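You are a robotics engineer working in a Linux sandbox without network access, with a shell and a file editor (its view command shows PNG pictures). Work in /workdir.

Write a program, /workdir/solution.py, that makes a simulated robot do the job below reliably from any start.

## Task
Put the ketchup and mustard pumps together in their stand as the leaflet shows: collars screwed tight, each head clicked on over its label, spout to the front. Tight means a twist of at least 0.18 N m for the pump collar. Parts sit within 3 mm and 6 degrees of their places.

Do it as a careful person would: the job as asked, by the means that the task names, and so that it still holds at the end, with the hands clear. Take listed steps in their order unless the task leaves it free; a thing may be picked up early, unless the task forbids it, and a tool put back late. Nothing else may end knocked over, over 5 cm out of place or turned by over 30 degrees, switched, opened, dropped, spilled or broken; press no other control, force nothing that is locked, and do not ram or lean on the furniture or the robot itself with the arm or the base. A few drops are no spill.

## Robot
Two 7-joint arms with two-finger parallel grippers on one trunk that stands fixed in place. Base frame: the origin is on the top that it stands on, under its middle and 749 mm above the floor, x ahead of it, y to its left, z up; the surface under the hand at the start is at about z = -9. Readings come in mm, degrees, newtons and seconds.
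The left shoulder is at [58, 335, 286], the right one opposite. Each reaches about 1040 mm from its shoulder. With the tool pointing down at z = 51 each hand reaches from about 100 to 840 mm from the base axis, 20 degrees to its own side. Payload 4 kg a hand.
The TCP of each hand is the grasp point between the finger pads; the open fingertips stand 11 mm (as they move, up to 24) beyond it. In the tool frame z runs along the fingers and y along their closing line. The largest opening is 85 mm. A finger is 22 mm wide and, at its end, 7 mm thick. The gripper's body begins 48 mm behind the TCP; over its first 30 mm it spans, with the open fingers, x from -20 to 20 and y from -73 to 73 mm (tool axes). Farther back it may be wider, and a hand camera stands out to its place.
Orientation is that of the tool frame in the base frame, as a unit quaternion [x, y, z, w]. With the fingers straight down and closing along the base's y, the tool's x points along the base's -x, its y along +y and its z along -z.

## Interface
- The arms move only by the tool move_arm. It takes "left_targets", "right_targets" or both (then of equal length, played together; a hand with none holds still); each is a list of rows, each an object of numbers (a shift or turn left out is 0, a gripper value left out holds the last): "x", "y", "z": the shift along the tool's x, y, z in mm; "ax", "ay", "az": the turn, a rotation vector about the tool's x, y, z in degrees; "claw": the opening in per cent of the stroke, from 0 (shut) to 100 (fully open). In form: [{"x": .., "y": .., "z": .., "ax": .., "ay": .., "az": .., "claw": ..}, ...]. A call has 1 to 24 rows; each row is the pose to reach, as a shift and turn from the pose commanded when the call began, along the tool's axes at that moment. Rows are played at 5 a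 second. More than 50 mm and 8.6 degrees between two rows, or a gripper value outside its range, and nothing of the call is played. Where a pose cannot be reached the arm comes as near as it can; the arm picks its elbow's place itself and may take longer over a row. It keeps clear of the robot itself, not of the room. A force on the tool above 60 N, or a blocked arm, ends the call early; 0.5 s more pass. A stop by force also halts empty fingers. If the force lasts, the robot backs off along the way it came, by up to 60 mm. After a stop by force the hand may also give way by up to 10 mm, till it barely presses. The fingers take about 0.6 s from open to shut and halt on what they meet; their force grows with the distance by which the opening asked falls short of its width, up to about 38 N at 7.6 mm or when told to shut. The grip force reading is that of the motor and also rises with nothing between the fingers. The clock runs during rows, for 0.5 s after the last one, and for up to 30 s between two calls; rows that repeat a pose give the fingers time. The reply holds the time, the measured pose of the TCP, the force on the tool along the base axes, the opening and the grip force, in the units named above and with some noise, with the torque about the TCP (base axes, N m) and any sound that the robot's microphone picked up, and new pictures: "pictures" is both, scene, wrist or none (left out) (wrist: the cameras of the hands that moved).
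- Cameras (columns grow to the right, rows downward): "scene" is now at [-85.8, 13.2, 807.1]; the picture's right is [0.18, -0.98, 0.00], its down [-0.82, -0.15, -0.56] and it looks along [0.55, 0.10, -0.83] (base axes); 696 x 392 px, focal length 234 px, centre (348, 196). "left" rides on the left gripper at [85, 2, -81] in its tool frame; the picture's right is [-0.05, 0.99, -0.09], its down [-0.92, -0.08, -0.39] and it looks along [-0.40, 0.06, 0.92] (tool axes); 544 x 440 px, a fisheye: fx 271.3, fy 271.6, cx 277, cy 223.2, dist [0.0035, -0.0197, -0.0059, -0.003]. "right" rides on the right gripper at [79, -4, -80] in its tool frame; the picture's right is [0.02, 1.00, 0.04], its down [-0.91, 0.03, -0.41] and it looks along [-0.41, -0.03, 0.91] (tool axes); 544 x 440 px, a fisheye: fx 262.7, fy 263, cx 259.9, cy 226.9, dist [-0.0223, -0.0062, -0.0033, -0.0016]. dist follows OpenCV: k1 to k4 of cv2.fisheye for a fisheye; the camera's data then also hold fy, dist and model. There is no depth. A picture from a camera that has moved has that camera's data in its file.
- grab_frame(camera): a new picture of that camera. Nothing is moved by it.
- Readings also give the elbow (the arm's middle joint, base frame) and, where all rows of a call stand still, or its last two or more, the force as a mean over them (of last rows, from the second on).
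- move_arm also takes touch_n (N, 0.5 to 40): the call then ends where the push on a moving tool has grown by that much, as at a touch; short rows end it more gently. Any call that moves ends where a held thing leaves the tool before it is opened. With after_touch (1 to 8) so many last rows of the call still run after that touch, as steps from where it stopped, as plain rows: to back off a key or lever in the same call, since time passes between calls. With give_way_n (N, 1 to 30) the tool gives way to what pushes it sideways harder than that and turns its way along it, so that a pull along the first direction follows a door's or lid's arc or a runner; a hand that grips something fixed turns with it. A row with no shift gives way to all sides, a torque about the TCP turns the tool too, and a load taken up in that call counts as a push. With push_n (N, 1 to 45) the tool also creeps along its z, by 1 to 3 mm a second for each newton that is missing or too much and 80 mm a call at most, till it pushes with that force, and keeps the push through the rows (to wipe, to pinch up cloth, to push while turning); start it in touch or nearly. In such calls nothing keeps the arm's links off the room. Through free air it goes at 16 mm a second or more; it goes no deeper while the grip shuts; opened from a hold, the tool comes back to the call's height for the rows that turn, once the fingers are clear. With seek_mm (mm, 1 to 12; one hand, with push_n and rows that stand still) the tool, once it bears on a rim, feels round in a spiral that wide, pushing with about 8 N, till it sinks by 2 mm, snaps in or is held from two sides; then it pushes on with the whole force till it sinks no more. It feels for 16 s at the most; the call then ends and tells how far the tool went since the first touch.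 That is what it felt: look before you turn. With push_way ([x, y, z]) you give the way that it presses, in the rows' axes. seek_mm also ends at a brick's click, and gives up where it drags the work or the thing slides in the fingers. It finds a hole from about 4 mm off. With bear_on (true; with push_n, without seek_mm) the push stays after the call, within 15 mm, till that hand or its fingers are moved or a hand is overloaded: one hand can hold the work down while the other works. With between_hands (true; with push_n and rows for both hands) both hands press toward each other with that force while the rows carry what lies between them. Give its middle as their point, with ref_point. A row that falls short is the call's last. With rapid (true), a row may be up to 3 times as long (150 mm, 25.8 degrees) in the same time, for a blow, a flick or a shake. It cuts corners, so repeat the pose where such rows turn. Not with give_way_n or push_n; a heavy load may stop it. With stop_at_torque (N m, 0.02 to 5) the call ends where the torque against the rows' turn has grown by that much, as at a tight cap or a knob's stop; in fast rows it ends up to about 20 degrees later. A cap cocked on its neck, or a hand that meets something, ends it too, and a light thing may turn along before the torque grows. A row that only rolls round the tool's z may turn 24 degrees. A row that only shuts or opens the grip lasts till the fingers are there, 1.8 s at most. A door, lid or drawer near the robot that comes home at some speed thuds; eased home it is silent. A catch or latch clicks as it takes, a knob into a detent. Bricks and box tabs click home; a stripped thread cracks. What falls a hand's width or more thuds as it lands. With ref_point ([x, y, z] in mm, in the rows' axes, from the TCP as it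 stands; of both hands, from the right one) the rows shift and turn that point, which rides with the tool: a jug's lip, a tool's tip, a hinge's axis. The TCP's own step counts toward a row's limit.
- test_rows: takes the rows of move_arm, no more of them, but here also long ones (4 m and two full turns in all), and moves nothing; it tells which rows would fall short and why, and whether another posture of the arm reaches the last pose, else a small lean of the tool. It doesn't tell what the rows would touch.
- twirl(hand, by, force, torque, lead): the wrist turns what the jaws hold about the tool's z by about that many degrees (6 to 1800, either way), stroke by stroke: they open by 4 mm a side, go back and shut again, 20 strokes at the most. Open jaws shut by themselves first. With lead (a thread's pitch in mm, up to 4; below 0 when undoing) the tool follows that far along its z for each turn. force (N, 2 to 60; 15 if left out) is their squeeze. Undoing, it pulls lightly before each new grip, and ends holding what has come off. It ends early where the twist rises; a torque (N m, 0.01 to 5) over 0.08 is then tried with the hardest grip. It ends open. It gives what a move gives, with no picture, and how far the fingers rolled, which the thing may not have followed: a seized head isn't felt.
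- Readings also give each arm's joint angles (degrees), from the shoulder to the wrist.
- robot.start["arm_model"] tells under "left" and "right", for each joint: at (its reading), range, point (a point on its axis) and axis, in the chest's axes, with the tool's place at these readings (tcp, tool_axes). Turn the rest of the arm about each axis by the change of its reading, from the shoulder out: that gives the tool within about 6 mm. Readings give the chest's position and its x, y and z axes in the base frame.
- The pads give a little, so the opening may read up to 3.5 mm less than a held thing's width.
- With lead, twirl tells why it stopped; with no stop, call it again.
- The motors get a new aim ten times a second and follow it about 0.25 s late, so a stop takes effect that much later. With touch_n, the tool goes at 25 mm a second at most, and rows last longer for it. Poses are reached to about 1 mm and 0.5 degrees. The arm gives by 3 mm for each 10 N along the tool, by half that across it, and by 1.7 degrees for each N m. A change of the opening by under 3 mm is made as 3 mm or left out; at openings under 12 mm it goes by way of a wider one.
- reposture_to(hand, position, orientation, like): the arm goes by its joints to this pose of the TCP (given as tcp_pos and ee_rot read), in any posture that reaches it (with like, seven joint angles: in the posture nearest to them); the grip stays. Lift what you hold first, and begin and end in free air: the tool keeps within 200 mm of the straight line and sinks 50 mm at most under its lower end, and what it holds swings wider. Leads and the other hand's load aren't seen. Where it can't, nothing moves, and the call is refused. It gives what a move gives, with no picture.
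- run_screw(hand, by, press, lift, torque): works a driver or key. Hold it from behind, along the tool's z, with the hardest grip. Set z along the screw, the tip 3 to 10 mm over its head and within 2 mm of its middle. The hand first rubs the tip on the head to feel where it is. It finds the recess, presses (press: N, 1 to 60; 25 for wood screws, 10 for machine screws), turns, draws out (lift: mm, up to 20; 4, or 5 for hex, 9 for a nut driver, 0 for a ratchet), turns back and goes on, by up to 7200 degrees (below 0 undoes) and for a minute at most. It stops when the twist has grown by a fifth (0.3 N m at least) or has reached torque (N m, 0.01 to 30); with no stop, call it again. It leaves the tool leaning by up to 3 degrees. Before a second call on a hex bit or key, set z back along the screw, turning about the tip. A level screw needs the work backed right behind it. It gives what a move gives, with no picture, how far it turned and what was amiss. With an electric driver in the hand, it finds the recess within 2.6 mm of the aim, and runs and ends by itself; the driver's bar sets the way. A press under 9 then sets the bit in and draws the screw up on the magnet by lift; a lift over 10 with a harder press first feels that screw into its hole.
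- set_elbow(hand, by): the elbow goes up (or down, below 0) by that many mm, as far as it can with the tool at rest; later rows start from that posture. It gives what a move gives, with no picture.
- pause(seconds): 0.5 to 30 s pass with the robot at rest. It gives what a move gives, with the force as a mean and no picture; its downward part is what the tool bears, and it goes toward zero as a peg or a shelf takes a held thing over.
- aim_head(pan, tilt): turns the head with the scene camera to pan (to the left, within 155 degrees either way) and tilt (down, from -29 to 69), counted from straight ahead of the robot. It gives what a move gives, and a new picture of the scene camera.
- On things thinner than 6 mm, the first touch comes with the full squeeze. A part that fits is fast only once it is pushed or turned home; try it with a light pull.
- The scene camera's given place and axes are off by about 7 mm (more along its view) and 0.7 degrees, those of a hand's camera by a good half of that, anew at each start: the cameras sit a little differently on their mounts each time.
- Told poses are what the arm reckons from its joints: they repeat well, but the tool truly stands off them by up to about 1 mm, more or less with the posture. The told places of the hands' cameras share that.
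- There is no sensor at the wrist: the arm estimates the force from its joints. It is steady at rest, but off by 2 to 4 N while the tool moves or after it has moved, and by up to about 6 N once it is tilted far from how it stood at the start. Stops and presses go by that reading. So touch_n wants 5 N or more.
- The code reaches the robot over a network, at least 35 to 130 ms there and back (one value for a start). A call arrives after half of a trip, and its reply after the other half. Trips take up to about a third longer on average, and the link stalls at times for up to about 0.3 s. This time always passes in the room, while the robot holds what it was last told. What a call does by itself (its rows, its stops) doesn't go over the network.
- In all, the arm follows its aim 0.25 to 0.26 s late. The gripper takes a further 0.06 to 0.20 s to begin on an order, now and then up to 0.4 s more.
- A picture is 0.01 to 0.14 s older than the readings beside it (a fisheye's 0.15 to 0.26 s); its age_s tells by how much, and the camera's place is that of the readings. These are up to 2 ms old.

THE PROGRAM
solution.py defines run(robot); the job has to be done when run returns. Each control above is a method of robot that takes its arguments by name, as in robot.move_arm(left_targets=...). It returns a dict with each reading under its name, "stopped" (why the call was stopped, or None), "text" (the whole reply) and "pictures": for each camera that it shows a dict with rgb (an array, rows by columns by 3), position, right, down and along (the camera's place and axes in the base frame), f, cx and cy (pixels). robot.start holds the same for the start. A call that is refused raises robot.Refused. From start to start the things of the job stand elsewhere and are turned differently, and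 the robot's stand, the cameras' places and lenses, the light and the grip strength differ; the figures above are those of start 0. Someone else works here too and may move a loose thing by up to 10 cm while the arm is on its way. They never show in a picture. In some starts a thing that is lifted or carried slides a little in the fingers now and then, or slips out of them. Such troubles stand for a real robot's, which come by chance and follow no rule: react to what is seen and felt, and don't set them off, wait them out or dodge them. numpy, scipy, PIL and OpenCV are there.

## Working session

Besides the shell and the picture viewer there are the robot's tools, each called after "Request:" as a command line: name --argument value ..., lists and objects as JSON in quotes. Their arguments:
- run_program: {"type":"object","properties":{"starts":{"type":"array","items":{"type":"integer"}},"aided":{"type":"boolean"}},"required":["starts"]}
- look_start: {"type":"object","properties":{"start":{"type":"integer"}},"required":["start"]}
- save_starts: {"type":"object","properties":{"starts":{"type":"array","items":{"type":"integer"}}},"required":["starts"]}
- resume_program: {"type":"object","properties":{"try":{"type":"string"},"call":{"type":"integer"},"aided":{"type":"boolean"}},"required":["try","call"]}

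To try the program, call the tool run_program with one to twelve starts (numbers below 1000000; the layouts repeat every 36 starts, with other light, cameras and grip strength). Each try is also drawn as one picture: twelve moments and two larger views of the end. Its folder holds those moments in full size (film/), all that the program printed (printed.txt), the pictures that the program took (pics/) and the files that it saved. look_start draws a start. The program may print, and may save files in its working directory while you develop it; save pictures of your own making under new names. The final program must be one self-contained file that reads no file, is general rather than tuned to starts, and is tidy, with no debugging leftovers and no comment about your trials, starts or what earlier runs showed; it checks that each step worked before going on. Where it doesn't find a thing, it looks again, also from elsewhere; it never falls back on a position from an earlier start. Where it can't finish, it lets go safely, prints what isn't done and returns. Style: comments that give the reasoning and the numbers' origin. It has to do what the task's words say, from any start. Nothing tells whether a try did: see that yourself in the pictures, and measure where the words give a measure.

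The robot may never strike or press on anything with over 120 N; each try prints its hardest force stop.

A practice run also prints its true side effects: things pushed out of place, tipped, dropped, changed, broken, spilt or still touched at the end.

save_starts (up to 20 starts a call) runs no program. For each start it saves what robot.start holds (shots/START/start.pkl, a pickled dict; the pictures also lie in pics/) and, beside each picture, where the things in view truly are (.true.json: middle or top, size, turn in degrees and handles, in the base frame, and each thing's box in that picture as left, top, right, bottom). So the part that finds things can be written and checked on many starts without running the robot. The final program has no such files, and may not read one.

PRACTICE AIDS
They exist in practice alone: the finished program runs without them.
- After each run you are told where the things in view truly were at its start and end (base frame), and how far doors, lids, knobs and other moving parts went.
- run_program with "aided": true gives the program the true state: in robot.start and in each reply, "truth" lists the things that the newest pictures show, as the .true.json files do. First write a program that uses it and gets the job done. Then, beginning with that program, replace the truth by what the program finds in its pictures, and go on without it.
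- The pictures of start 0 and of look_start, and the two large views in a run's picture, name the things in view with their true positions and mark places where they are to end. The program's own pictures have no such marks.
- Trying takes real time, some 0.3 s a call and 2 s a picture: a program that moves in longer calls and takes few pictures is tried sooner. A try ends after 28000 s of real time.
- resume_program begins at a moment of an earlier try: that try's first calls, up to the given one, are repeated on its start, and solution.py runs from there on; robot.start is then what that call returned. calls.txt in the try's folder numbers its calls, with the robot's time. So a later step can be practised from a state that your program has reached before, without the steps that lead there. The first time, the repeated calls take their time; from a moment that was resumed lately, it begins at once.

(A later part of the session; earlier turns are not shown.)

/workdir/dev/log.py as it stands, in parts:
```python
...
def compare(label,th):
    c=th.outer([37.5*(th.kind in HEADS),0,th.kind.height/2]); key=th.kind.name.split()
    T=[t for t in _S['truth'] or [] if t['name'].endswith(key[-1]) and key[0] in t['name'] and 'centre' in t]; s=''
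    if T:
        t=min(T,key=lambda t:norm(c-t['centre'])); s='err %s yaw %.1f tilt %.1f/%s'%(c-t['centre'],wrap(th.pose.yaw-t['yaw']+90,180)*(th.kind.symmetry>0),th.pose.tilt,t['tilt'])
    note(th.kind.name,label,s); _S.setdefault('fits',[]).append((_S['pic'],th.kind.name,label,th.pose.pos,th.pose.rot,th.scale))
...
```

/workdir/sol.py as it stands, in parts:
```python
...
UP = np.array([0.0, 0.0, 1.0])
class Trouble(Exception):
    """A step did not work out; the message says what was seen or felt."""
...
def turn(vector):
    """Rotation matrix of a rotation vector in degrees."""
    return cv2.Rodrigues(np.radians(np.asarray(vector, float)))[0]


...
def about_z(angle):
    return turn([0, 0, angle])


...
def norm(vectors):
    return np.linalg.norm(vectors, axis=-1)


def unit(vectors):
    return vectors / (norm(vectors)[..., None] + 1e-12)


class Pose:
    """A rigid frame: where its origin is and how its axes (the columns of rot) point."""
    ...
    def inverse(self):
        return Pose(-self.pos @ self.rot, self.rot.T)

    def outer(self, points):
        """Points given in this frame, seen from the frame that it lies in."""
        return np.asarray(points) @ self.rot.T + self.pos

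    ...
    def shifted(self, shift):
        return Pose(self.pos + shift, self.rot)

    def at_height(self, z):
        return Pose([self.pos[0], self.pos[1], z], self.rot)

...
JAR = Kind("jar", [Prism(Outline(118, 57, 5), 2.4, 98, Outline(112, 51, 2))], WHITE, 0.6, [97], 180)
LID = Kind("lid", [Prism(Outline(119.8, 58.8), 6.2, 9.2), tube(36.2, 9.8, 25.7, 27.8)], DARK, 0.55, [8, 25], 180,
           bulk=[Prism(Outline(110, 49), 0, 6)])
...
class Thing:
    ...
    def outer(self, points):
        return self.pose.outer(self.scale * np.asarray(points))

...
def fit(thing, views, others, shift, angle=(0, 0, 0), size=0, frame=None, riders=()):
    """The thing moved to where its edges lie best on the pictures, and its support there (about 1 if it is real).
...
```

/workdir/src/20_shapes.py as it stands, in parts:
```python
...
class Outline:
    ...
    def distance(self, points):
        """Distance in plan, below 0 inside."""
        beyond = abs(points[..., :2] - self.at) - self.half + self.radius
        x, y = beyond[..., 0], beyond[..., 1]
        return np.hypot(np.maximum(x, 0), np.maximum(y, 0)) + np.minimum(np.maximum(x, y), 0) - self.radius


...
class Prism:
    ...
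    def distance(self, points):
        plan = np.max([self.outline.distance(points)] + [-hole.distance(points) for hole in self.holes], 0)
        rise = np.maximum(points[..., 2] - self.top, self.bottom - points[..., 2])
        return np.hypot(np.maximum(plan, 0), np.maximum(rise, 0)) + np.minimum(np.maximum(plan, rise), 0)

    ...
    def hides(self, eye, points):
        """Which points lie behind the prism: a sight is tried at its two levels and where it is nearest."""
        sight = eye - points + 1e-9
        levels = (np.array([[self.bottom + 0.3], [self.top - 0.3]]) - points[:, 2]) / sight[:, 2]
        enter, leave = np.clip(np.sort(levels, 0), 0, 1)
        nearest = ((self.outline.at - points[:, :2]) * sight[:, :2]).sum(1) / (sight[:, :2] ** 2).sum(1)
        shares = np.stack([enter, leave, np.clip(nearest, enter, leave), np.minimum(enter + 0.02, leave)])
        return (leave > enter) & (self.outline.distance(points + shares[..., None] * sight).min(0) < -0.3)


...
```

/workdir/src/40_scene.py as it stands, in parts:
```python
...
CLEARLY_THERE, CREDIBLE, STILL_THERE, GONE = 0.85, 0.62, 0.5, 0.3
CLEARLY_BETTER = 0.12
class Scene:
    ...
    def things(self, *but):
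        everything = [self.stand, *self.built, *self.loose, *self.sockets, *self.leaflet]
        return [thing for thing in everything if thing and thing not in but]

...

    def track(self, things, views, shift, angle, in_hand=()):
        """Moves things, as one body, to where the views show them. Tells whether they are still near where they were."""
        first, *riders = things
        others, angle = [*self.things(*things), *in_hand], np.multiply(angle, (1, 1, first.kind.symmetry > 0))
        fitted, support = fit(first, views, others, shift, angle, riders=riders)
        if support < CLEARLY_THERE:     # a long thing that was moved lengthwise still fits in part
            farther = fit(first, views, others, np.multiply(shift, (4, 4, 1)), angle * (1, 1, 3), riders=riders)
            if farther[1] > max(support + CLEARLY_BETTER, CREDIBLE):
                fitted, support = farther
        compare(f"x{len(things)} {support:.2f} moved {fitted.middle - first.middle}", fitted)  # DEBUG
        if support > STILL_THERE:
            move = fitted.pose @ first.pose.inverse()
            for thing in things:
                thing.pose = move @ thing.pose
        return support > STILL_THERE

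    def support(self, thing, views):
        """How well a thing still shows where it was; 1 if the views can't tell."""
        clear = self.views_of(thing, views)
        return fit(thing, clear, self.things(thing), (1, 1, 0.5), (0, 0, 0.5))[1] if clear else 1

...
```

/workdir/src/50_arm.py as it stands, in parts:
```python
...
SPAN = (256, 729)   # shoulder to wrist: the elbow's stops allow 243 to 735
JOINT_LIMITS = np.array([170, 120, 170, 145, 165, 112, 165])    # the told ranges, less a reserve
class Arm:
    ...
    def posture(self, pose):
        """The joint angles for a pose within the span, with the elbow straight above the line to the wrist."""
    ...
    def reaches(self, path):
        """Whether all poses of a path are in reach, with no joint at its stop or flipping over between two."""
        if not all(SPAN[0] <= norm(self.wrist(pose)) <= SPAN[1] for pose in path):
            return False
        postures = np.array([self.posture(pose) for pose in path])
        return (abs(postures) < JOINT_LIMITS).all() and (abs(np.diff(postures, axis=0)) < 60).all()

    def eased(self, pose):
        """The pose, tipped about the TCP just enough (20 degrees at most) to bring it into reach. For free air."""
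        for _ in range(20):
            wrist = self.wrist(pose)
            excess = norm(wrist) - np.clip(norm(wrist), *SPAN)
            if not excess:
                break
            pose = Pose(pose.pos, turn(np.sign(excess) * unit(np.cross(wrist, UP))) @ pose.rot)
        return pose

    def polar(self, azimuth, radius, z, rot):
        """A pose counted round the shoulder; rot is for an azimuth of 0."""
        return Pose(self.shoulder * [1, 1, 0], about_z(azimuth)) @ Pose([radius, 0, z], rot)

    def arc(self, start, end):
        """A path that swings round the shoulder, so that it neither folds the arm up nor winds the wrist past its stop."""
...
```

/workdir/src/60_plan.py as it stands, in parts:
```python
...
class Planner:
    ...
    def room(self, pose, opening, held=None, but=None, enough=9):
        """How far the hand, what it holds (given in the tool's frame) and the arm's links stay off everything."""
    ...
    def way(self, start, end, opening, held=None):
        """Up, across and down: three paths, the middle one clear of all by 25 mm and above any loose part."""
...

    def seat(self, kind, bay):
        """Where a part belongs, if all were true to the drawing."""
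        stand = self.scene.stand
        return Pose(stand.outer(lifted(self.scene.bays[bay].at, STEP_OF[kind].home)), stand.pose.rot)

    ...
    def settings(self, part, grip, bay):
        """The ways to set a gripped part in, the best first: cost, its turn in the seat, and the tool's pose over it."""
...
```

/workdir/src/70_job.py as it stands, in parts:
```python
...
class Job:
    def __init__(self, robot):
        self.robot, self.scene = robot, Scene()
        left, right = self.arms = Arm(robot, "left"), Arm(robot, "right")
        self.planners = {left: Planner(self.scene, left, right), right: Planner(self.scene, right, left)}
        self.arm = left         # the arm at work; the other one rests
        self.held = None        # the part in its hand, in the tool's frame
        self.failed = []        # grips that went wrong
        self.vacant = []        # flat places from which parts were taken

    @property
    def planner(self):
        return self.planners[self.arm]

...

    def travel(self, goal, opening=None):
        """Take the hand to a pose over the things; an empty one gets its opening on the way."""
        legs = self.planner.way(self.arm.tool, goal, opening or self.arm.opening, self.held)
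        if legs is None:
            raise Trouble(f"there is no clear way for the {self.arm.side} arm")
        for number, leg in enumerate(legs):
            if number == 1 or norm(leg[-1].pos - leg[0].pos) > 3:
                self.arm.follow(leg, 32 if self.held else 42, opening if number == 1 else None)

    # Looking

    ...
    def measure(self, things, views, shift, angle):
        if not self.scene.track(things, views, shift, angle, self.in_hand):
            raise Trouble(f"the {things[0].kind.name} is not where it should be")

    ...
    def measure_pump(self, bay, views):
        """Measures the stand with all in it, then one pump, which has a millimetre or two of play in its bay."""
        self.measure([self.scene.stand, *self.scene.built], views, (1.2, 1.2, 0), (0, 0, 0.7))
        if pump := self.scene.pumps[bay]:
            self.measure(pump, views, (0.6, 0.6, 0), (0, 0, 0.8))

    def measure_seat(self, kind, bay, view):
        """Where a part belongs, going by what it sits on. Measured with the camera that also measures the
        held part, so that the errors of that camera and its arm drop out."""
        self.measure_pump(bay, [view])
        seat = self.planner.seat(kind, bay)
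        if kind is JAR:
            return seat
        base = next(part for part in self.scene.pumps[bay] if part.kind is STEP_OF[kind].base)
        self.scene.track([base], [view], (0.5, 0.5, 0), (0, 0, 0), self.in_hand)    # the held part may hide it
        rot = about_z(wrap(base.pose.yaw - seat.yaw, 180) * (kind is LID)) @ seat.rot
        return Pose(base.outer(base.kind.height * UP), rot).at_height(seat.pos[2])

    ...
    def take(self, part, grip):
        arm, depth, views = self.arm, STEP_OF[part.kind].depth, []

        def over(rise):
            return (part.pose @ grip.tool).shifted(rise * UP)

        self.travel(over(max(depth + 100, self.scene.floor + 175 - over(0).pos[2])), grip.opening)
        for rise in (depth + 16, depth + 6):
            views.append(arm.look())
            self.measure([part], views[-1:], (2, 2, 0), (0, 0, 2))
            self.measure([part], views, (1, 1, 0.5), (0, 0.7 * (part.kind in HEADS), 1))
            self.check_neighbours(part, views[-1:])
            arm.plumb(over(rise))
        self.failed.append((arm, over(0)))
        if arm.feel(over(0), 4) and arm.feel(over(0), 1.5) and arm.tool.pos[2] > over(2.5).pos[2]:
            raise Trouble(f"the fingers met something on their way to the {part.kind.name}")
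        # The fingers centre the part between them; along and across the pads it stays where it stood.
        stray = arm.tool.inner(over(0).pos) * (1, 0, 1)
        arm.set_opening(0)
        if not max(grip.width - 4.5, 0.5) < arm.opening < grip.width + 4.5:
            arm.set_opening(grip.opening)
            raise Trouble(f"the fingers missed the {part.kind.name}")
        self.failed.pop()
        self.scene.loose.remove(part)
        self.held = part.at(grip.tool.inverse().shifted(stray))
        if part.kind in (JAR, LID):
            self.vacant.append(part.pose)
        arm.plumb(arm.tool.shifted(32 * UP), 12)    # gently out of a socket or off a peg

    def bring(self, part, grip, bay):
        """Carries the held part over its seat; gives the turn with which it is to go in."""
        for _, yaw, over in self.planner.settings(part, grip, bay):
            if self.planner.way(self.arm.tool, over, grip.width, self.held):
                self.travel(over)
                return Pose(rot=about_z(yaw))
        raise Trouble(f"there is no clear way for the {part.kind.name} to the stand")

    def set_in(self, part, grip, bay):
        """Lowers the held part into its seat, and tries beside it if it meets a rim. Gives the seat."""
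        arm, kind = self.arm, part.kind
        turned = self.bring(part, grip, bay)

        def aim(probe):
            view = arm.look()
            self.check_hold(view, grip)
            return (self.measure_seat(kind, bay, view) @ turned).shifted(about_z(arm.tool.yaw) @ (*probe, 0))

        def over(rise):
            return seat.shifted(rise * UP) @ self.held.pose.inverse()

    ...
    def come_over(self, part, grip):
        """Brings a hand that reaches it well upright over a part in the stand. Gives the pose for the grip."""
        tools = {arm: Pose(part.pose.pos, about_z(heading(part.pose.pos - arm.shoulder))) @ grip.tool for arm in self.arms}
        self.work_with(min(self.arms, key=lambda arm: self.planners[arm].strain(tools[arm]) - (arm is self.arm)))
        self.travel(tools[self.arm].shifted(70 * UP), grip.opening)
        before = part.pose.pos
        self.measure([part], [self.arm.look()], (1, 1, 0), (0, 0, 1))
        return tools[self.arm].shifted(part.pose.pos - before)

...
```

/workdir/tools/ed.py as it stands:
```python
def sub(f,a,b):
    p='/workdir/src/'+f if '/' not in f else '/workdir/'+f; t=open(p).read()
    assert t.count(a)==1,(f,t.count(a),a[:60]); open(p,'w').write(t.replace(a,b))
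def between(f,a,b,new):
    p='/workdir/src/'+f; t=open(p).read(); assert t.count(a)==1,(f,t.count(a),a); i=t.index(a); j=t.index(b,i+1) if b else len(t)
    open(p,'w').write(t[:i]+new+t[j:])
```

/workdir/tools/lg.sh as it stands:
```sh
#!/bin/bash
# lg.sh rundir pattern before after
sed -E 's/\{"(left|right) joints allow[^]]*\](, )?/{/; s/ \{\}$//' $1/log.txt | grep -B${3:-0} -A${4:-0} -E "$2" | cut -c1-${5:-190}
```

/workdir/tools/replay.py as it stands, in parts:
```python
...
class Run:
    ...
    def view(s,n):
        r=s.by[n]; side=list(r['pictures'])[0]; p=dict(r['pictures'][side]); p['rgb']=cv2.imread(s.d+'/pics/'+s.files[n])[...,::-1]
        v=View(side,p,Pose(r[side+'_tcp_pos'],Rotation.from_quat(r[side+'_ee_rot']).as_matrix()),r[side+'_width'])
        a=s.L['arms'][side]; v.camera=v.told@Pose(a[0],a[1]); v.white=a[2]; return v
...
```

Request:
run_program --starts '[0,2,3,4,5,6,7,13]' --aided true

```text
start 0: the program ran to its end; ended at 204 s after 144 calls; force stops 0; side effects: sp jar1 is still touched; picture: runs/014_start0/film.png
truly, at the start (base frame, mm): sauce jar middle [663.0, -295.0, 44.0], turned -62.0 degrees; pump lid middle [625.0, -213.0, 8.0], turned 126.0 degrees; pump barrel middle [576.0, -136.0, 51.0], turned 50.0 degrees; pump spring middle [668.0, -69.0, 20.0], turned 55.0 degrees; pump plunger middle [711.0, -176.0, 43.0], turned 6.0 degrees; sauce jar middle [197.0, 253.0, 44.0], turned -59.0 degrees; pump lid middle [254.0, 167.0, 8.0], turned -146.0 degrees; pump barrel middle [352.0, 208.0, 55.0], turned 151.0 degrees; pump spring middle [370.0, 97.0, 20.0], turned -87.0 degrees; pump plunger middle [317.0, 261.0, 43.0], turned 44.0 degrees; pump collar middle [782.0, -188.0, 8.0], turned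 124.0 degrees; ketchup pump head middle [782.0, -240.0, 13.0], turned 118.0 degrees; pump collar middle [349.0, 294.0, 8.0], turned -40.0 degrees; mustard pump head middle [302.0, 331.0, 13.0], turned 124.0 degrees; sauce pump leaflet middle [435.0, -430.0, 123.0], turned 116.0 degrees; mustard pump tray middle [284.0, 239.0, 5.0], turned 124.0 degrees
truly, at the end (base frame, mm): sauce jar middle [453.0, 12.0, 47.0], turned -47.0 degrees; pump lid middle [625.0, -213.0, 8.0], turned 126.0 degrees; pump barrel middle [576.0, -136.0, 51.0], turned 50.0 degrees; pump spring middle [668.0, -69.0, 20.0], turned 55.0 degrees; pump plunger middle [711.0, -176.0, 43.0], turned 6.0 degrees; sauce jar middle [197.0, 253.0, 76.0], turned -59.0 degrees; pump lid middle [254.0, 167.0, 8.0], turned -146.0 degrees; pump barrel middle [352.0, 208.0, 55.0], turned 151.0 degrees; pump spring middle [370.0, 97.0, 20.0], turned -87.0 degrees; pump plunger middle [317.0, 261.0, 43.0], turned 44.0 degrees; pump collar middle [782.0, -188.0, 8.0], turned 124.0 degrees; ketchup pump head middle [782.0, -240.0, 13.0], turned 118.0 degrees; pump collar middle [349.0, 294.0, 8.0], turned -40.0 degrees; mustard pump head middle [302.0, 331.0, 13.0], turned 124.0 degrees; mustard pump tray middle [284.0, 239.0, 5.0], turned 124.0 degrees; sauce pump stand middle [486.0, -24.0, 20.0], turned 133.0 degrees
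Setback: there is no clear way for the jar to the stand
EXC Trouble('still holding')

start 2: the program ran to its end; ended at 707 s after 502 calls; force stops 0; side effects: none; picture: runs/014_start2/film.png
truly, at the start (base frame, mm): sauce jar middle [461.0, -156.0, 46.0], turned 63.0 degrees; pump lid middle [489.0, -56.0, 9.0], turned 64.0 degrees; pump barrel middle [647.0, 14.0, 53.0], turned 64.0 degrees; pump spring middle [592.0, -94.0, 26.0], turned 174.0 degrees; pump plunger middle [617.0, -210.0, 45.0], turned -116.0 degrees; sauce jar middle [468.0, 509.0, 46.0], turned -79.0 degrees; pump lid middle [481.0, 424.0, 9.0], turned -86.0 degrees; pump barrel middle [670.0, 322.0, 53.0], turned -91.0 degrees; pump spring middle [509.0, 326.0, 22.0], turned 165.0 degrees; pump plunger middle [572.0, 464.0, 45.0], turned -15.0 degrees; pump collar middle [645.0, -107.0, 9.0], turned -91.0 degrees; ketchup pump head middle [591.0, -183.0, 14.0], turned 82.0 degrees; pump collar middle [620.0, 463.0, 9.0], turned -74.0 degrees; mustard pump head middle [517.0, 607.0, 6.0], turned -114.0 degrees; sauce pump leaflet middle [231.0, -59.0, 123.0], turned 86.0 degrees; ketchup pump tray middle [535.0, -106.0, 6.0], turned 82.0 degrees
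truly, at the end (base frame, mm): sauce jar middle [490.0, 135.0, 49.0], turned 90.0 degrees; pump lid middle [490.0, 135.0, 105.0], turned 91.0 degrees; pump barrel middle [492.0, 234.0, 69.0], turned 94.0 degrees; pump plunger middle [491.0, 135.0, 121.0], turned -86.0 degrees; sauce jar middle [490.0, 235.0, 49.0], turned -90.0 degrees; pump lid middle [491.0, 234.0, 105.0], turned -91.0 degrees; pump barrel middle [491.0, 135.0, 69.0], turned -119.0 degrees; pump plunger middle [491.0, 234.0, 121.0], turned -45.0 degrees; pump collar middle [490.0, 135.0, 120.0], turned -51.0 degrees; ketchup pump head middle [591.0, -183.0, 13.0], turned 82.0 degrees; pump collar middle [620.0, 463.0, 9.0], turned -74.0 degrees; mustard pump head middle [517.0, 607.0, 6.0], turned -114.0 degrees; sauce pump stand middle [490.0, 185.0, 22.0], turned 90.0 degrees; ketchup pump tray middle [535.0, -106.0, 6.0], turned 82.0 degrees; sauce pump leaflet middle [231.0, -59.0, 123.0], turned 86.0 degrees; mustard pump tray middle [532.0, 463.0, 6.0], turned 91.0 degrees
EXC AttributeError("'Job' object has no attribute 'fast'")

start 3: the program ran to its end; ended at 738 s after 540 calls; force stops 0; side effects: none; picture: runs/014_start3/film.png
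truly, at the start (base frame, mm): sauce jar middle [696.0, -297.0, 45.0], turned -46.0 degrees; pump lid middle [631.0, -230.0, 10.0], turned 119.0 degrees; pump barrel middle [507.0, -211.0, 51.0], turned -124.0 degrees; pump spring middle [521.0, -270.0, 22.0], turned -40.0 degrees; pump plunger middle [719.0, -185.0, 44.0], turned 91.0 degrees; sauce jar middle [177.0, 270.0, 41.0], turned -35.0 degrees; pump lid middle [247.0, 17.0, 10.0], turned 137.0 degrees; pump barrel middle [134.0, 79.0, 55.0], turned -95.0 degrees; pump spring middle [106.0, 189.0, 22.0], turned 161.0 degrees; pump plunger middle [278.0, 121.0, 44.0], turned 108.0 degrees; pump collar middle [764.0, -146.0, 10.0], turned 30.0 degrees; ketchup pump head middle [784.0, -208.0, 15.0], turned 139.0 degrees; pump collar middle [332.0, 152.0, 10.0], turned 2.0 degrees; mustard pump head middle [245.0, 181.0, 15.0], turned 140.0 degrees; sauce pump stand middle [428.0, -89.0, 22.0], turned 133.0 degrees; sauce pump leaflet middle [463.0, -540.0, 120.0], turned 123.0 degrees
truly, at the end (base frame, mm): sauce jar middle [396.0, -54.0, 48.0], turned -47.0 degrees; pump lid middle [460.0, -124.0, 100.0], turned 133.0 degrees; pump barrel middle [460.0, -123.0, 66.0], turned -109.0 degrees; pump plunger middle [460.0, -123.0, 116.0], turned 103.0 degrees; sauce jar middle [460.0, -123.0, 48.0], turned 133.0 degrees; pump lid middle [397.0, -54.0, 100.0], turned 134.0 degrees; pump plunger middle [397.0, -53.0, 116.0], turned 98.0 degrees; pump collar middle [764.0, -146.0, 10.0], turned 30.0 degrees; ketchup pump head middle [784.0, -208.0, 15.0], turned 139.0 degrees; pump collar middle [397.0, -54.0, 115.0], turned -38.0 degrees; mustard pump head middle [245.0, 181.0, 15.0], turned 140.0 degrees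; sauce pump stand middle [428.0, -89.0, 22.0], turned 133.0 degrees; sauce pump leaflet middle [463.0, -540.0, 120.0], turned 123.0 degrees; mustard pump tray middle [254.0, 92.0, 8.0], turned 140.0 degrees; ketchup pump tray middle [695.0, -213.0, 8.0], turned 139.0 degrees
EXC AttributeError("'Job' object has no attribute 'fast'")

start 4: the program ran to its end; ended at 294 s after 240 calls; force stops 0; side effects: sp lid0 is still touched; picture: runs/014_start4/film.png
truly, at the start (base frame, mm): sauce jar middle [486.0, -229.0, 42.0], turned 118.0 degrees; pump lid middle [430.0, -130.0, 7.0], turned 117.0 degrees; pump barrel middle [472.0, 17.0, 48.0], turned -124.0 degrees; pump spring middle [381.0, 14.0, 19.0], turned 122.0 degrees; pump plunger middle [521.0, -110.0, 41.0], turned -166.0 degrees; sauce jar middle [474.0, 483.0, 42.0], turned -92.0 degrees; pump lid middle [471.0, 408.0, 7.0], turned -91.0 degrees; pump barrel middle [499.0, 604.0, 48.0], turned -99.0 degrees; pump spring middle [651.0, 307.0, 19.0], turned -61.0 degrees; pump plunger middle [572.0, 448.0, 41.0], turned 47.0 degrees; pump collar middle [593.0, -88.0, 7.0], turned -51.0 degrees; ketchup pump head middle [588.0, -238.0, 6.0], turned 161.0 degrees; pump collar middle [639.0, 461.0, 7.0], turned -20.0 degrees; mustard pump head middle [598.0, 511.0, 12.0], turned 89.0 degrees; mustard pump tray middle [534.0, 449.0, 5.0], turned 89.0 degrees; sauce pump leaflet middle [184.0, -29.0, 119.0], turned 85.0 degrees
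truly, at the end (base frame, mm): sauce jar middle [468.0, 129.0, 45.0], turned 88.0 degrees; pump lid middle [467.0, 125.0, 115.0], turned 88.0 degrees; pump barrel middle [472.0, 17.0, 48.0], turned -124.0 degrees; pump spring middle [381.0, 14.0, 19.0], turned 122.0 degrees; pump plunger middle [521.0, -110.0, 41.0], turned -166.0 degrees; sauce jar middle [473.0, 223.0, 45.0], turned -93.0 degrees; pump lid middle [474.0, 223.0, 97.0], turned -93.0 degrees; pump barrel middle [499.0, 604.0, 48.0], turned -99.0 degrees; pump spring middle [651.0, 307.0, 19.0], turned -61.0 degrees; pump plunger middle [572.0, 448.0, 41.0], turned 47.0 degrees; pump collar middle [593.0, -88.0, 7.0], turned -51.0 degrees; ketchup pump head middle [588.0, -238.0, 6.0], turned 161.0 degrees; pump collar middle [639.0, 461.0, 7.0], turned -20.0 degrees; mustard pump head middle [598.0, 511.0, 12.0], turned 89.0 degrees; sauce pump stand middle [471.0, 176.0, 19.0], turned 87.0 degrees; ketchup pump tray middle [506.0, -150.0, 5.0], turned 117.0 degrees
Setback: the jar is not where it should be
EXC Trouble('still holding')

start 5: the program ran to its end; ended at 711 s after 535 calls; force stops 0; side effects: none; picture: runs/014_start5/film.png
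truly, at the start (base frame, mm): sauce jar middle [682.0, -306.0, 50.0], turned 118.0 degrees; pump lid middle [593.0, -238.0, 13.0], turned -52.0 degrees; pump barrel middle [482.0, -236.0, 57.0], turned 37.0 degrees; pump spring middle [314.0, 172.0, 30.0], turned -64.0 degrees; pump plunger middle [692.0, -225.0, 49.0], turned -96.0 degrees; sauce jar middle [204.0, 138.0, 50.0], turned -24.0 degrees; pump lid middle [275.0, 69.0, 13.0], turned -46.0 degrees; pump barrel middle [179.0, 314.0, 57.0], turned -152.0 degrees; pump spring middle [75.0, 145.0, 26.0], turned 18.0 degrees; pump plunger middle [785.0, -187.0, 49.0], turned 92.0 degrees; pump collar middle [751.0, -158.0, 13.0], turned 112.0 degrees; ketchup pump head middle [849.0, -280.0, 10.0], turned -4.0 degrees; pump collar middle [363.0, 194.0, 13.0], turned -61.0 degrees; mustard pump head middle [289.0, 240.0, 18.0], turned 132.0 degrees; sauce pump stand middle [416.0, -77.0, 26.0], turned 139.0 degrees; sauce pump leaflet middle [380.0, -459.0, 125.0], turned 150.0 degrees
truly, at the end (base frame, mm): sauce jar middle [454.0, -110.0, 53.0], turned 138.0 degrees; pump lid middle [453.0, -110.0, 109.0], turned -41.0 degrees; pump barrel middle [453.0, -110.0, 73.0], turned 53.0 degrees; pump spring middle [454.0, -111.0, 47.0], turned -78.0 degrees; pump plunger middle [379.0, -46.0, 126.0], turned -76.0 degrees; sauce jar middle [379.0, -45.0, 53.0], turned -41.0 degrees; pump lid middle [379.0, -46.0, 109.0], turned -41.0 degrees; pump barrel middle [380.0, -47.0, 73.0], turned -163.0 degrees; pump plunger middle [453.0, -110.0, 126.0], turned 109.0 degrees; pump collar middle [453.0, -110.0, 124.0], turned -91.0 degrees; ketchup pump head middle [849.0, -280.0, 10.0], turned -4.0 degrees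; pump collar middle [363.0, 194.0, 13.0], turned -61.0 degrees; mustard pump head middle [289.0, 240.0, 18.0], turned 131.0 degrees; sauce pump stand middle [416.0, -77.0, 26.0], turned 139.0 degrees; ketchup pump tray middle [675.0, -234.0, 11.0], turned 140.0 degrees; sauce pump leaflet middle [380.0, -459.0, 125.0], turned 150.0 degrees
EXC AttributeError("'Job' object has no attribute 'fast'")

start 6: the program ran to its end; ended at 694 s after 505 calls; force stops 0; side effects: none; picture: runs/014_start6/film.png
truly, at the start (base frame, mm): sauce jar middle [495.0, -343.0, 50.0], turned -107.0 degrees; pump lid middle [538.0, -232.0, 16.0], turned -110.0 degrees; pump barrel middle [557.0, -152.0, 57.0], turned -171.0 degrees; pump spring middle [406.0, -216.0, 28.0], turned -124.0 degrees; pump plunger middle [619.0, -298.0, 49.0], turned 130.0 degrees; sauce jar middle [466.0, 346.0, 50.0], turned -75.0 degrees; pump lid middle [506.0, 242.0, 16.0], turned -96.0 degrees; pump barrel middle [481.0, 438.0, 57.0], turned -74.0 degrees; pump spring middle [371.0, 268.0, 28.0], turned 120.0 degrees; pump plunger middle [560.0, 304.0, 49.0], turned -17.0 degrees; pump collar middle [666.0, -329.0, 16.0], turned -58.0 degrees; ketchup pump head middle [620.0, -389.0, 20.0], turned 74.0 degrees; pump collar middle [613.0, 328.0, 16.0], turned 151.0 degrees; mustard pump head middle [591.0, 368.0, 20.0], turned 104.0 degrees; mustard pump tray middle [546.0, 291.0, 13.0], turned 104.0 degrees; sauce pump stand middle [486.0, 6.0, 28.0], turned 94.0 degrees
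truly, at the end (base frame, mm): sauce jar middle [489.0, -40.0, 53.0], turned -86.0 degrees; pump lid middle [489.0, -40.0, 105.0], turned -85.0 degrees; pump barrel middle [483.0, 53.0, 72.0], turned -142.0 degrees; pump plunger middle [488.0, -40.0, 121.0], turned 170.0 degrees; sauce jar middle [483.0, 53.0, 53.0], turned -86.0 degrees; pump lid middle [483.0, 53.0, 105.0], turned -86.0 degrees; pump plunger middle [483.0, 53.0, 121.0], turned -42.0 degrees; pump collar middle [666.0, -329.0, 16.0], turned -58.0 degrees; ketchup pump head middle [620.0, -389.0, 20.0], turned 74.0 degrees; pump collar middle [489.0, -40.0, 120.0], turned -155.0 degrees; mustard pump head middle [591.0, 368.0, 20.0], turned 104.0 degrees; sauce pump stand middle [486.0, 6.0, 28.0], turned 94.0 degrees; ketchup pump tray middle [578.0, -311.0, 13.0], turned 74.0 degrees; sauce pump leaflet middle [259.0, -310.0, 125.0], turned 105.0 degrees; mustard pump tray middle [546.0, 291.0, 13.0], turned 104.0 degrees
EXC AttributeError("'Job' object has no attribute 'fast'")

start 7: the program ran to its end; ended at 459 s after 379 calls; force stops 0; side effects: none; picture: runs/014_start7/film.png
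truly, at the start (base frame, mm): sauce jar middle [650.0, -267.0, 44.0], turned -54.0 degrees; pump lid middle [605.0, -199.0, 10.0], turned -42.0 degrees; pump barrel middle [656.0, -124.0, 54.0], turned -24.0 degrees; pump spring middle [697.0, -192.0, 26.0], turned 91.0 degrees; pump plunger middle [670.0, -87.0, 43.0], turned 28.0 degrees; sauce jar middle [197.0, 148.0, 44.0], turned -46.0 degrees; pump lid middle [363.0, 54.0, 6.0], turned -38.0 degrees; pump barrel middle [242.0, 56.0, 54.0], turned 17.0 degrees; pump spring middle [213.0, 324.0, 22.0], turned -35.0 degrees; pump plunger middle [313.0, 186.0, 43.0], turned -78.0 degrees; pump collar middle [749.0, -134.0, 10.0], turned -109.0 degrees; ketchup pump head middle [841.0, -281.0, 7.0], turned -9.0 degrees; pump collar middle [306.0, 235.0, 10.0], turned -22.0 degrees; mustard pump head middle [263.0, 254.0, 15.0], turned 136.0 degrees; sauce pump stand middle [444.0, -65.0, 22.0], turned 139.0 degrees; mustard pump tray middle [265.0, 166.0, 7.0], turned 136.0 degrees
truly, at the end (base frame, mm): sauce jar middle [409.0, -34.0, 47.0], turned -41.0 degrees; pump lid middle [479.0, -94.0, 99.0], turned -41.0 degrees; pump barrel middle [479.0, -94.0, 66.0], turned -7.0 degrees; pump spring middle [478.0, -94.0, 41.0], turned 96.0 degrees; pump plunger middle [670.0, -87.0, 43.0], turned 28.0 degrees; sauce jar middle [479.0, -94.0, 47.0], turned -41.0 degrees; pump lid middle [409.0, -34.0, 99.0], turned -41.0 degrees; pump barrel middle [409.0, -34.0, 66.0], turned 35.0 degrees; pump plunger middle [313.0, 186.0, 43.0], turned -78.0 degrees; pump collar middle [749.0, -134.0, 10.0], turned -109.0 degrees; ketchup pump head middle [841.0, -281.0, 7.0], turned -9.0 degrees; pump collar middle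 [306.0, 235.0, 10.0], turned -22.0 degrees; mustard pump head middle [263.0, 254.0, 14.0], turned 136.0 degrees; sauce pump stand middle [444.0, -65.0, 22.0], turned 139.0 degrees; sauce pump leaflet middle [430.0, -484.0, 118.0], turned 130.0 degrees; mustard pump tray middle [265.0, 166.0, 7.0], turned 136.0 degrees
Setback: there is no clear way for the left arm
EXC Trouble("the left arm can't go that way")

start 13: the program ran to its end; ended at 722 s after 608 calls; force stops 0; side effects: none; picture: runs/014_start13/film.png
truly, at the start (base frame, mm): sauce jar middle [477.0, -300.0, 45.0], turned 93.0 degrees; pump lid middle [486.0, -199.0, 9.0], turned 80.0 degrees; pump barrel middle [502.0, -406.0, 52.0], turned -178.0 degrees; pump spring middle [525.0, -103.0, 22.0], turned 56.0 degrees; pump plunger middle [587.0, -268.0, 45.0], turned 99.0 degrees; sauce jar middle [487.0, 365.0, 45.0], turned 80.0 degrees; pump lid middle [490.0, 268.0, 9.0], turned -102.0 degrees; pump barrel middle [658.0, 456.0, 52.0], turned 163.0 degrees; pump spring middle [521.0, 165.0, 22.0], turned -4.0 degrees; pump plunger middle [592.0, 314.0, 45.0], turned -128.0 degrees; pump collar middle [659.0, -113.0, 5.0], turned 128.0 degrees; ketchup pump head middle [605.0, -337.0, 14.0], turned 84.0 degrees; pump collar middle [648.0, 293.0, 9.0], turned -153.0 degrees; mustard pump head middle [623.0, 378.0, 14.0], turned 86.0 degrees; sauce pump stand middle [497.0, 28.0, 22.0], turned 91.0 degrees; sauce pump leaflet middle [266.0, -316.0, 122.0], turned 86.0 degrees
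truly, at the end (base frame, mm): sauce jar middle [498.0, -21.0, 48.0], turned 91.0 degrees; pump lid middle [498.0, -21.0, 103.0], turned 91.0 degrees; pump barrel middle [499.0, -483.0, 7.0], turned 178.0 degrees; pump spring middle [525.0, -103.0, 22.0], turned 56.0 degrees; pump plunger middle [587.0, -268.0, 45.0], turned 99.0 degrees; sauce jar middle [497.0, 76.0, 48.0], turned 90.0 degrees; pump lid middle [497.0, 76.0, 103.0], turned -90.0 degrees; pump barrel middle [498.0, -21.0, 68.0], turned 103.0 degrees; pump spring middle [521.0, 165.0, 22.0], turned -4.0 degrees; pump plunger middle [592.0, 314.0, 45.0], turned -128.0 degrees; pump collar middle [659.0, -113.0, 5.0], turned 128.0 degrees; ketchup pump head middle [605.0, -337.0, 14.0], turned 84.0 degrees; pump collar middle [648.0, 293.0, 9.0], turned -153.0 degrees; mustard pump head middle [623.0, 378.0, 14.0], turned 86.0 degrees; sauce pump leaflet middle [266.0, -316.0, 122.0], turned 86.0 degrees; ketchup pump tray middle [548.0, -264.0, 7.0], turned 84.0 degrees
Setback: the left arm did not get through: stopped in row 1 (left hand): the held thing left the tool; the commanded pose is now the measured one
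Setback: the right arm did not get through: stopped in row 1 (right hand): the held thing left the tool; the commanded pose is now the measured one
Setback: no barrel is in sight and in reach
Setback: no barrel is in sight and in reach
Setback: no barrel is in sight and in reach
EXC Trouble('no barrel is in sight and in reach')
```

```bash
cd /workdir && tools/lg.sh runs/014_start13 'HELD TROUBLE' 6 1 230; echo; tools/lg.sh runs/014_start4 'SETBACK' 17 0 150; echo;  tools/lg.sh runs/014_start7 'SETBACK' 4 4 330;  tools/lg.sh runs/014_start0 'PLAN' 0 0
```

```text
178 229.5 l move 3  [490.1, 266.7, 51.4] w 49.6 F [-2.7, -2.9, -1.4]
179 231.2 l move 5 {'touch_n': 8} [490.6, 268.1, 32.7] w 49.6 F [0.6, -0.6, -1.0]
180 232.6 l move 2  [490.5, 268.2, 32.7] w 34.9 F [0.6, -0.8, -0.8]
182 234.2 l move 5  [490.2, 268.0, 64.9] w 34.9 F [-1.1, 0.2, -3.7]
184 234.8 l move 6  [490.9, 268.1, 69.8] w 4.8 F [-1.4, 0.8, -3.0] {'stopped': 'stopped in row 1 (left hand): the held thing left the tool; the commanded pose is now the measured one', "left joints allow a turn about 
    SETBACK the left arm did not get through: stopped in row 1 (left hand): the held thing left the tool; the commanded pose is now the measured one
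    HELD TROUBLE 4.8
185 235.5 l move 1 {'pictures': 'wrist'} [491.0, 268.1, 69.8] w 0.0 F [-1.8, 1.1, -2.4]
--
279 333.3 r move 3  [503.3, -406.8, 143.0] w 46.8 F [-0.8, 0.0, -0.1]
280 334.9 r move 5 {'touch_n': 8} [502.5, -407.2, 122.5] w 46.8 F [-1.2, -2.0, -0.1]
281 336.1 r move 2  [502.5, -406.5, 123.5] w 32.0 F [-1.0, -2.7, -0.1]
283 337.7 r move 5  [502.5, -406.7, 155.1] w 29.6 F [-2.7, -1.4, -1.2]
285 338.4 r move 7  [503.2, -407.1, 157.5] w 0.0 F [-2.1, -2.5, -1.7] {'stopped': 'stopped in row 1 (right hand): the held thing left the tool; the commanded pose is now the measured one', "right joints allow a turn abou
    SETBACK the right arm did not get through: stopped in row 1 (right hand): the held thing left the tool; the commanded pose is now the measured one
    HELD TROUBLE 0.0
286 339.1 r move 1 {'pictures': 'wrist'} [503.3, -407.1, 157.4] w 0.0 F [-2.0, -2.6, -1.9]

228 281.4 r move 1 {'pictures': 'wrist'} [469.1, 129.9, 136.9] w 33.5 F [1.2, 0.1, -0.5]
    lid held 1.08/1.08 foot moved [-0.1 -0.1 0.2] err [ 0. -0.5 0.3] yaw -0.6 tilt 0.1/1
    stand x4 0.93 moved [0.2 0.4 0. ] err [-0.3 0.6 0.1] yaw 0.2 tilt 0.0/0
    jar x1 0.64 moved [-2.2 -4.5 0. ] err [-2. -4.2 -1.6] yaw -0.2 tilt 0.0/0
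    jar x1 0.65 moved [-0. -0.1 0. ] err [-2.1 -4.3 -1.6] yaw -0.2 tilt 0.0/0
230 282.9 r move 3  [467.8, 124.9, 129.6] w 33.5 F [0.8, -0.4, 0.6]
231 284.9 r move 7 {'touch_n': 8} [467.4, 125.3, 126.2] w 33.5 F [1.1, -1.0, 1.2] {'stopped': "stopped in row 7 (right hand): the force on the tool ch
232 286.5 r move 5 {'touch_n': 8} [467.5, 125.3, 126.1] w 33.5 F [0.1, -1.8, 7.7]
233 288.2 r move 8 {'touch_n': 8} [467.1, 125.0, 126.0] w 33.5 F [0.7, -0.5, 1.1] {'stopped': "stopped in row 5 (right hand): the force on the tool ch
234 289.9 r move 8 {'touch_n': 8} [466.9, 125.1, 126.3] w 33.5 F [1.8, -0.3, 1.7] {'stopped': "stopped in row 6 (right hand): the force on the tool ch
    set in lid (0, 0) short 7.0 let_go 0.0
236 291.1 r move 3  [466.0, 124.8, 136.6] w 33.5 F [1.1, -0.8, -0.8]
238 292.3 r move 3  [467.0, 125.0, 137.1] w 33.5 F [1.8, -2.0, -0.6]
239 293.0 r move 1 {'pictures': 'wrist'} [467.0, 125.0, 137.2] w 33.5 F [1.7, -2.1, -0.6]
    lid held 1.06/1.06 foot moved [ 0.2 0. -0.9] err [ 0.2 -0.3 0.5] yaw -0.2 tilt 0.7/1
    stand x4 0.91 moved [ 0.1 -0.5 0. ] err [-0.2 0.1 0.1] yaw 0.1 tilt 0.0/0
    jar x1 0.45 moved [-1.3 -0.4 0. ] err [-2.4 -5.2 -1.6] yaw -0.1 tilt 0.0/0
    SETBACK the jar is not where it should be

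375 456.2 l move 1 {'pictures': 'wrist'} [413.7, -39.7, 202.1] w 31.7 F [1.1, -1.7, 1.8]
377 457.8 l move 5  [413.3, -40.2, 261.8] w 31.7 F [1.1, -1.7, 1.2]
378 458.6 l move 1 {'pictures': 'wrist'} [413.4, -40.1, 261.5] w 31.7 F [0.9, -1.6, 0.8]
    PLAN plunger left mustard head cost 0.0 lean 0 width 11 open 25
    SETBACK there is no clear way for the left arm
    left hand would fall short: row 3, 4 (row 3: joint 6 at its end (1 is at the shoulder); short by 10.0 mm and 1.0 degrees; no clear posture reaches the last pose from here; it does with the tool turned by [0.0, -14.0, -4.0] degrees about the base axes)
Traceback (most recent call last):
  File "solution.py", line 1507, in persist
    return action(*arguments)
--
    PLAN jar right ketchup head cost 2.3 lean 16 width 57 open 71
```

```bash
cd /workdir/tools
python3 - <<'E'
from ed import *
sub('70_job.py','''        self.vacant = []        # flat places from which parts were taken
''','''        self.fast = []          # collars that are screwed tight and heads that are clicked on
''')
sub('70_job.py','''        if part.kind in (JAR, LID):
            self.vacant.append(part.pose)
''','')
between('40_scene.py','    def track','    def support','''    def track(self, things, views, shift, angle, in_hand, free=True):
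        """Moves things, as one body, to where the views show them. Tells whether they are still near where they were.

        Things that aren't free, but held in place by others, are moved only on the strength of a clear view.
        """
        first, *riders = things
        others, angle = self.things(*things) + in_hand, np.multiply(angle, (1, 1, first.kind.symmetry > 0))
        fitted, support = fit(first, views, others, shift, angle, riders=riders)
        if free and support < CLEARLY_THERE:    # a long thing that was moved lengthwise still fits in part
            farther = fit(first, views, others, np.multiply(shift, (4, 4, 1)), angle * (1, 1, 3), riders=riders)
            if farther[1] > max(support + CLEARLY_BETTER, CREDIBLE):
                fitted, support = farther
        compare(f"x{len(things)} {support:.2f} moved {fitted.middle - first.middle}", fitted)  # DEBUG
        if support < (STILL_THERE if free else CLEARLY_THERE):
            return False
        move = fitted.pose @ first.pose.inverse()
        for thing in things:
            thing.pose = move @ thing.pose
        return True

''')
sub('70_job.py','self.measure(pump, views, (0.6, 0.6, 0), (0, 0, 0.8))','self.scene.track(pump, views, (0.6, 0.6, 0), (0, 0, 0.8), self.in_hand, free=False)')
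sub('70_job.py','(0, 0, 0), self.in_hand)    # the held part may hide it','(0, 0, 0), self.in_hand, free=False)')
between('50_arm.py','    def eased','    def polar','''    def eased(self, pose):
        """The pose, tipped about the TCP just enough (30 degrees at most) to bring it into reach. For free air."""
        for _ in range(30):
            wrist = self.wrist(pose)
            excess = norm(wrist) - np.clip(norm(wrist), *SPAN) or max(self.posture(pose)[5] + 1 - JOINT_LIMITS[5], 0)
            if not excess:
                break
            pose = Pose(pose.pos, turn(np.sign(excess) * unit(np.cross(wrist, UP))) @ pose.rot)
        return pose

''')
between('60_plan.py','    def way','    def seat','''    def way(self, start, end, opening, held=None, margin=25):
        """Up, across and down: three paths, the middle one above any loose part and clear of all by the margin."""
        hang = 25 if not held else max(25, end.pos[2] - end.outer(held.outer(held.kind.skin))[:, 2].min())
        for z in np.arange(max(start.pos[2], end.pos[2], self.scene.floor + 145 + hang), 480, 30):
            corners = [start, start.at_height(z), end.at_height(z), end]
            up, across, down = legs = [self.arm.arc(a, b) for a, b in zip(corners, corners[1:])]
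            if self.arm.reaches(across + down) and all(self.room(pose, opening, held, enough=margin + 1) > margin
                                                       for pose in across):
                return legs
        return None

''')
between('70_job.py','    def travel','        for number, leg','''    def travel(self, goals, opening=None):
        """Takes the hand to the first of some poses to which there is a way, and tells which that was.

        An empty hand gets its opening on the way. A way that was just wide enough when it was planned may be
        a little narrower once things are measured from near.
        """
        for margin, goal in itertools.product((25, 10), goals):
            if legs := self.planner.way(self.arm.tool, goal, opening or self.arm.opening, self.held, margin):
                break
        else:
            raise Trouble(f"there is no clear way for the {self.arm.side} arm")
''')
sub('70_job.py','''opening if number == 1 else None)
''','''opening if number == 1 else None)
        return goal
''')
sub('70_job.py','self.travel(over(max(depth + 100, self.scene.floor + 175 - over(0).pos[2])), grip.opening)','self.travel([over(max(depth + 100, self.scene.floor + 175 - over(0).pos[2]))], grip.opening)')
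sub('70_job.py','self.travel(tools[self.arm].shifted(70 * UP), grip.opening)','self.travel([tools[self.arm].shifted(70 * UP)], grip.opening)')
between('70_job.py','    def bring','    def set_in','')
sub('70_job.py','''        turned = self.bring(part, grip, bay)
''','''        yaws = {over: yaw for _, yaw, over in self.planner.settings(part, grip, bay)}
        turned = Pose(rot=about_z(yaws[self.travel(yaws)]))
''')
sub('20_shapes.py','''        return (leave > enter) & (self.outline.distance(points + shares[..., None] * sight).min(0) < -0.3)
''','''        passed = points + shares[..., None] * sight
        hidden = (leave > enter) & (self.outline.distance(passed).min(0) < -0.3)
        for hole in self.holes:
            hidden &= hole.distance(passed[:2]).max(0) > 0
        return hidden
''')
E
./build.sh dev/log.py; python3 grouptest.py | head
```

```text
jar 12 mean [0.85 1.   0.  ] max [1.54 2.01 0.  ] sup min [0.78 0.84 0.  ] [0.05 0.05]
lid 12 mean [0.71 0.57 0.58] max [1.23 1.23 0.97] sup min [0.67 0.74 0.65] [0.04 0.07]
barrel 12 mean [0.84 0.68 0.73] max [1.44 1.29 1.58] sup min [0.87 0.96 1.05] [0.05 0.12]
spring 20 mean [1.52 1.37 1.29] max [3.1  3.3  2.69] sup min [0.72 0.86 0.94] [0.05 0.14]
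plunger 12 mean [0.7  0.54 0.67] max [1.65 1.01 0.98] sup min [0.75 1.03 1.18] [0.06 0.16]
collar 9 mean [0.53 0.45 0.39] max [1.05 0.96 0.62] sup min [0.85 0.97 1.11] [0.07 0.19]
mustard head 1 mean [1.18 0.8  0.62] max [1.18 0.8  0.62] sup min [1.08 1.05 1.13] [0.07 0.22]
```

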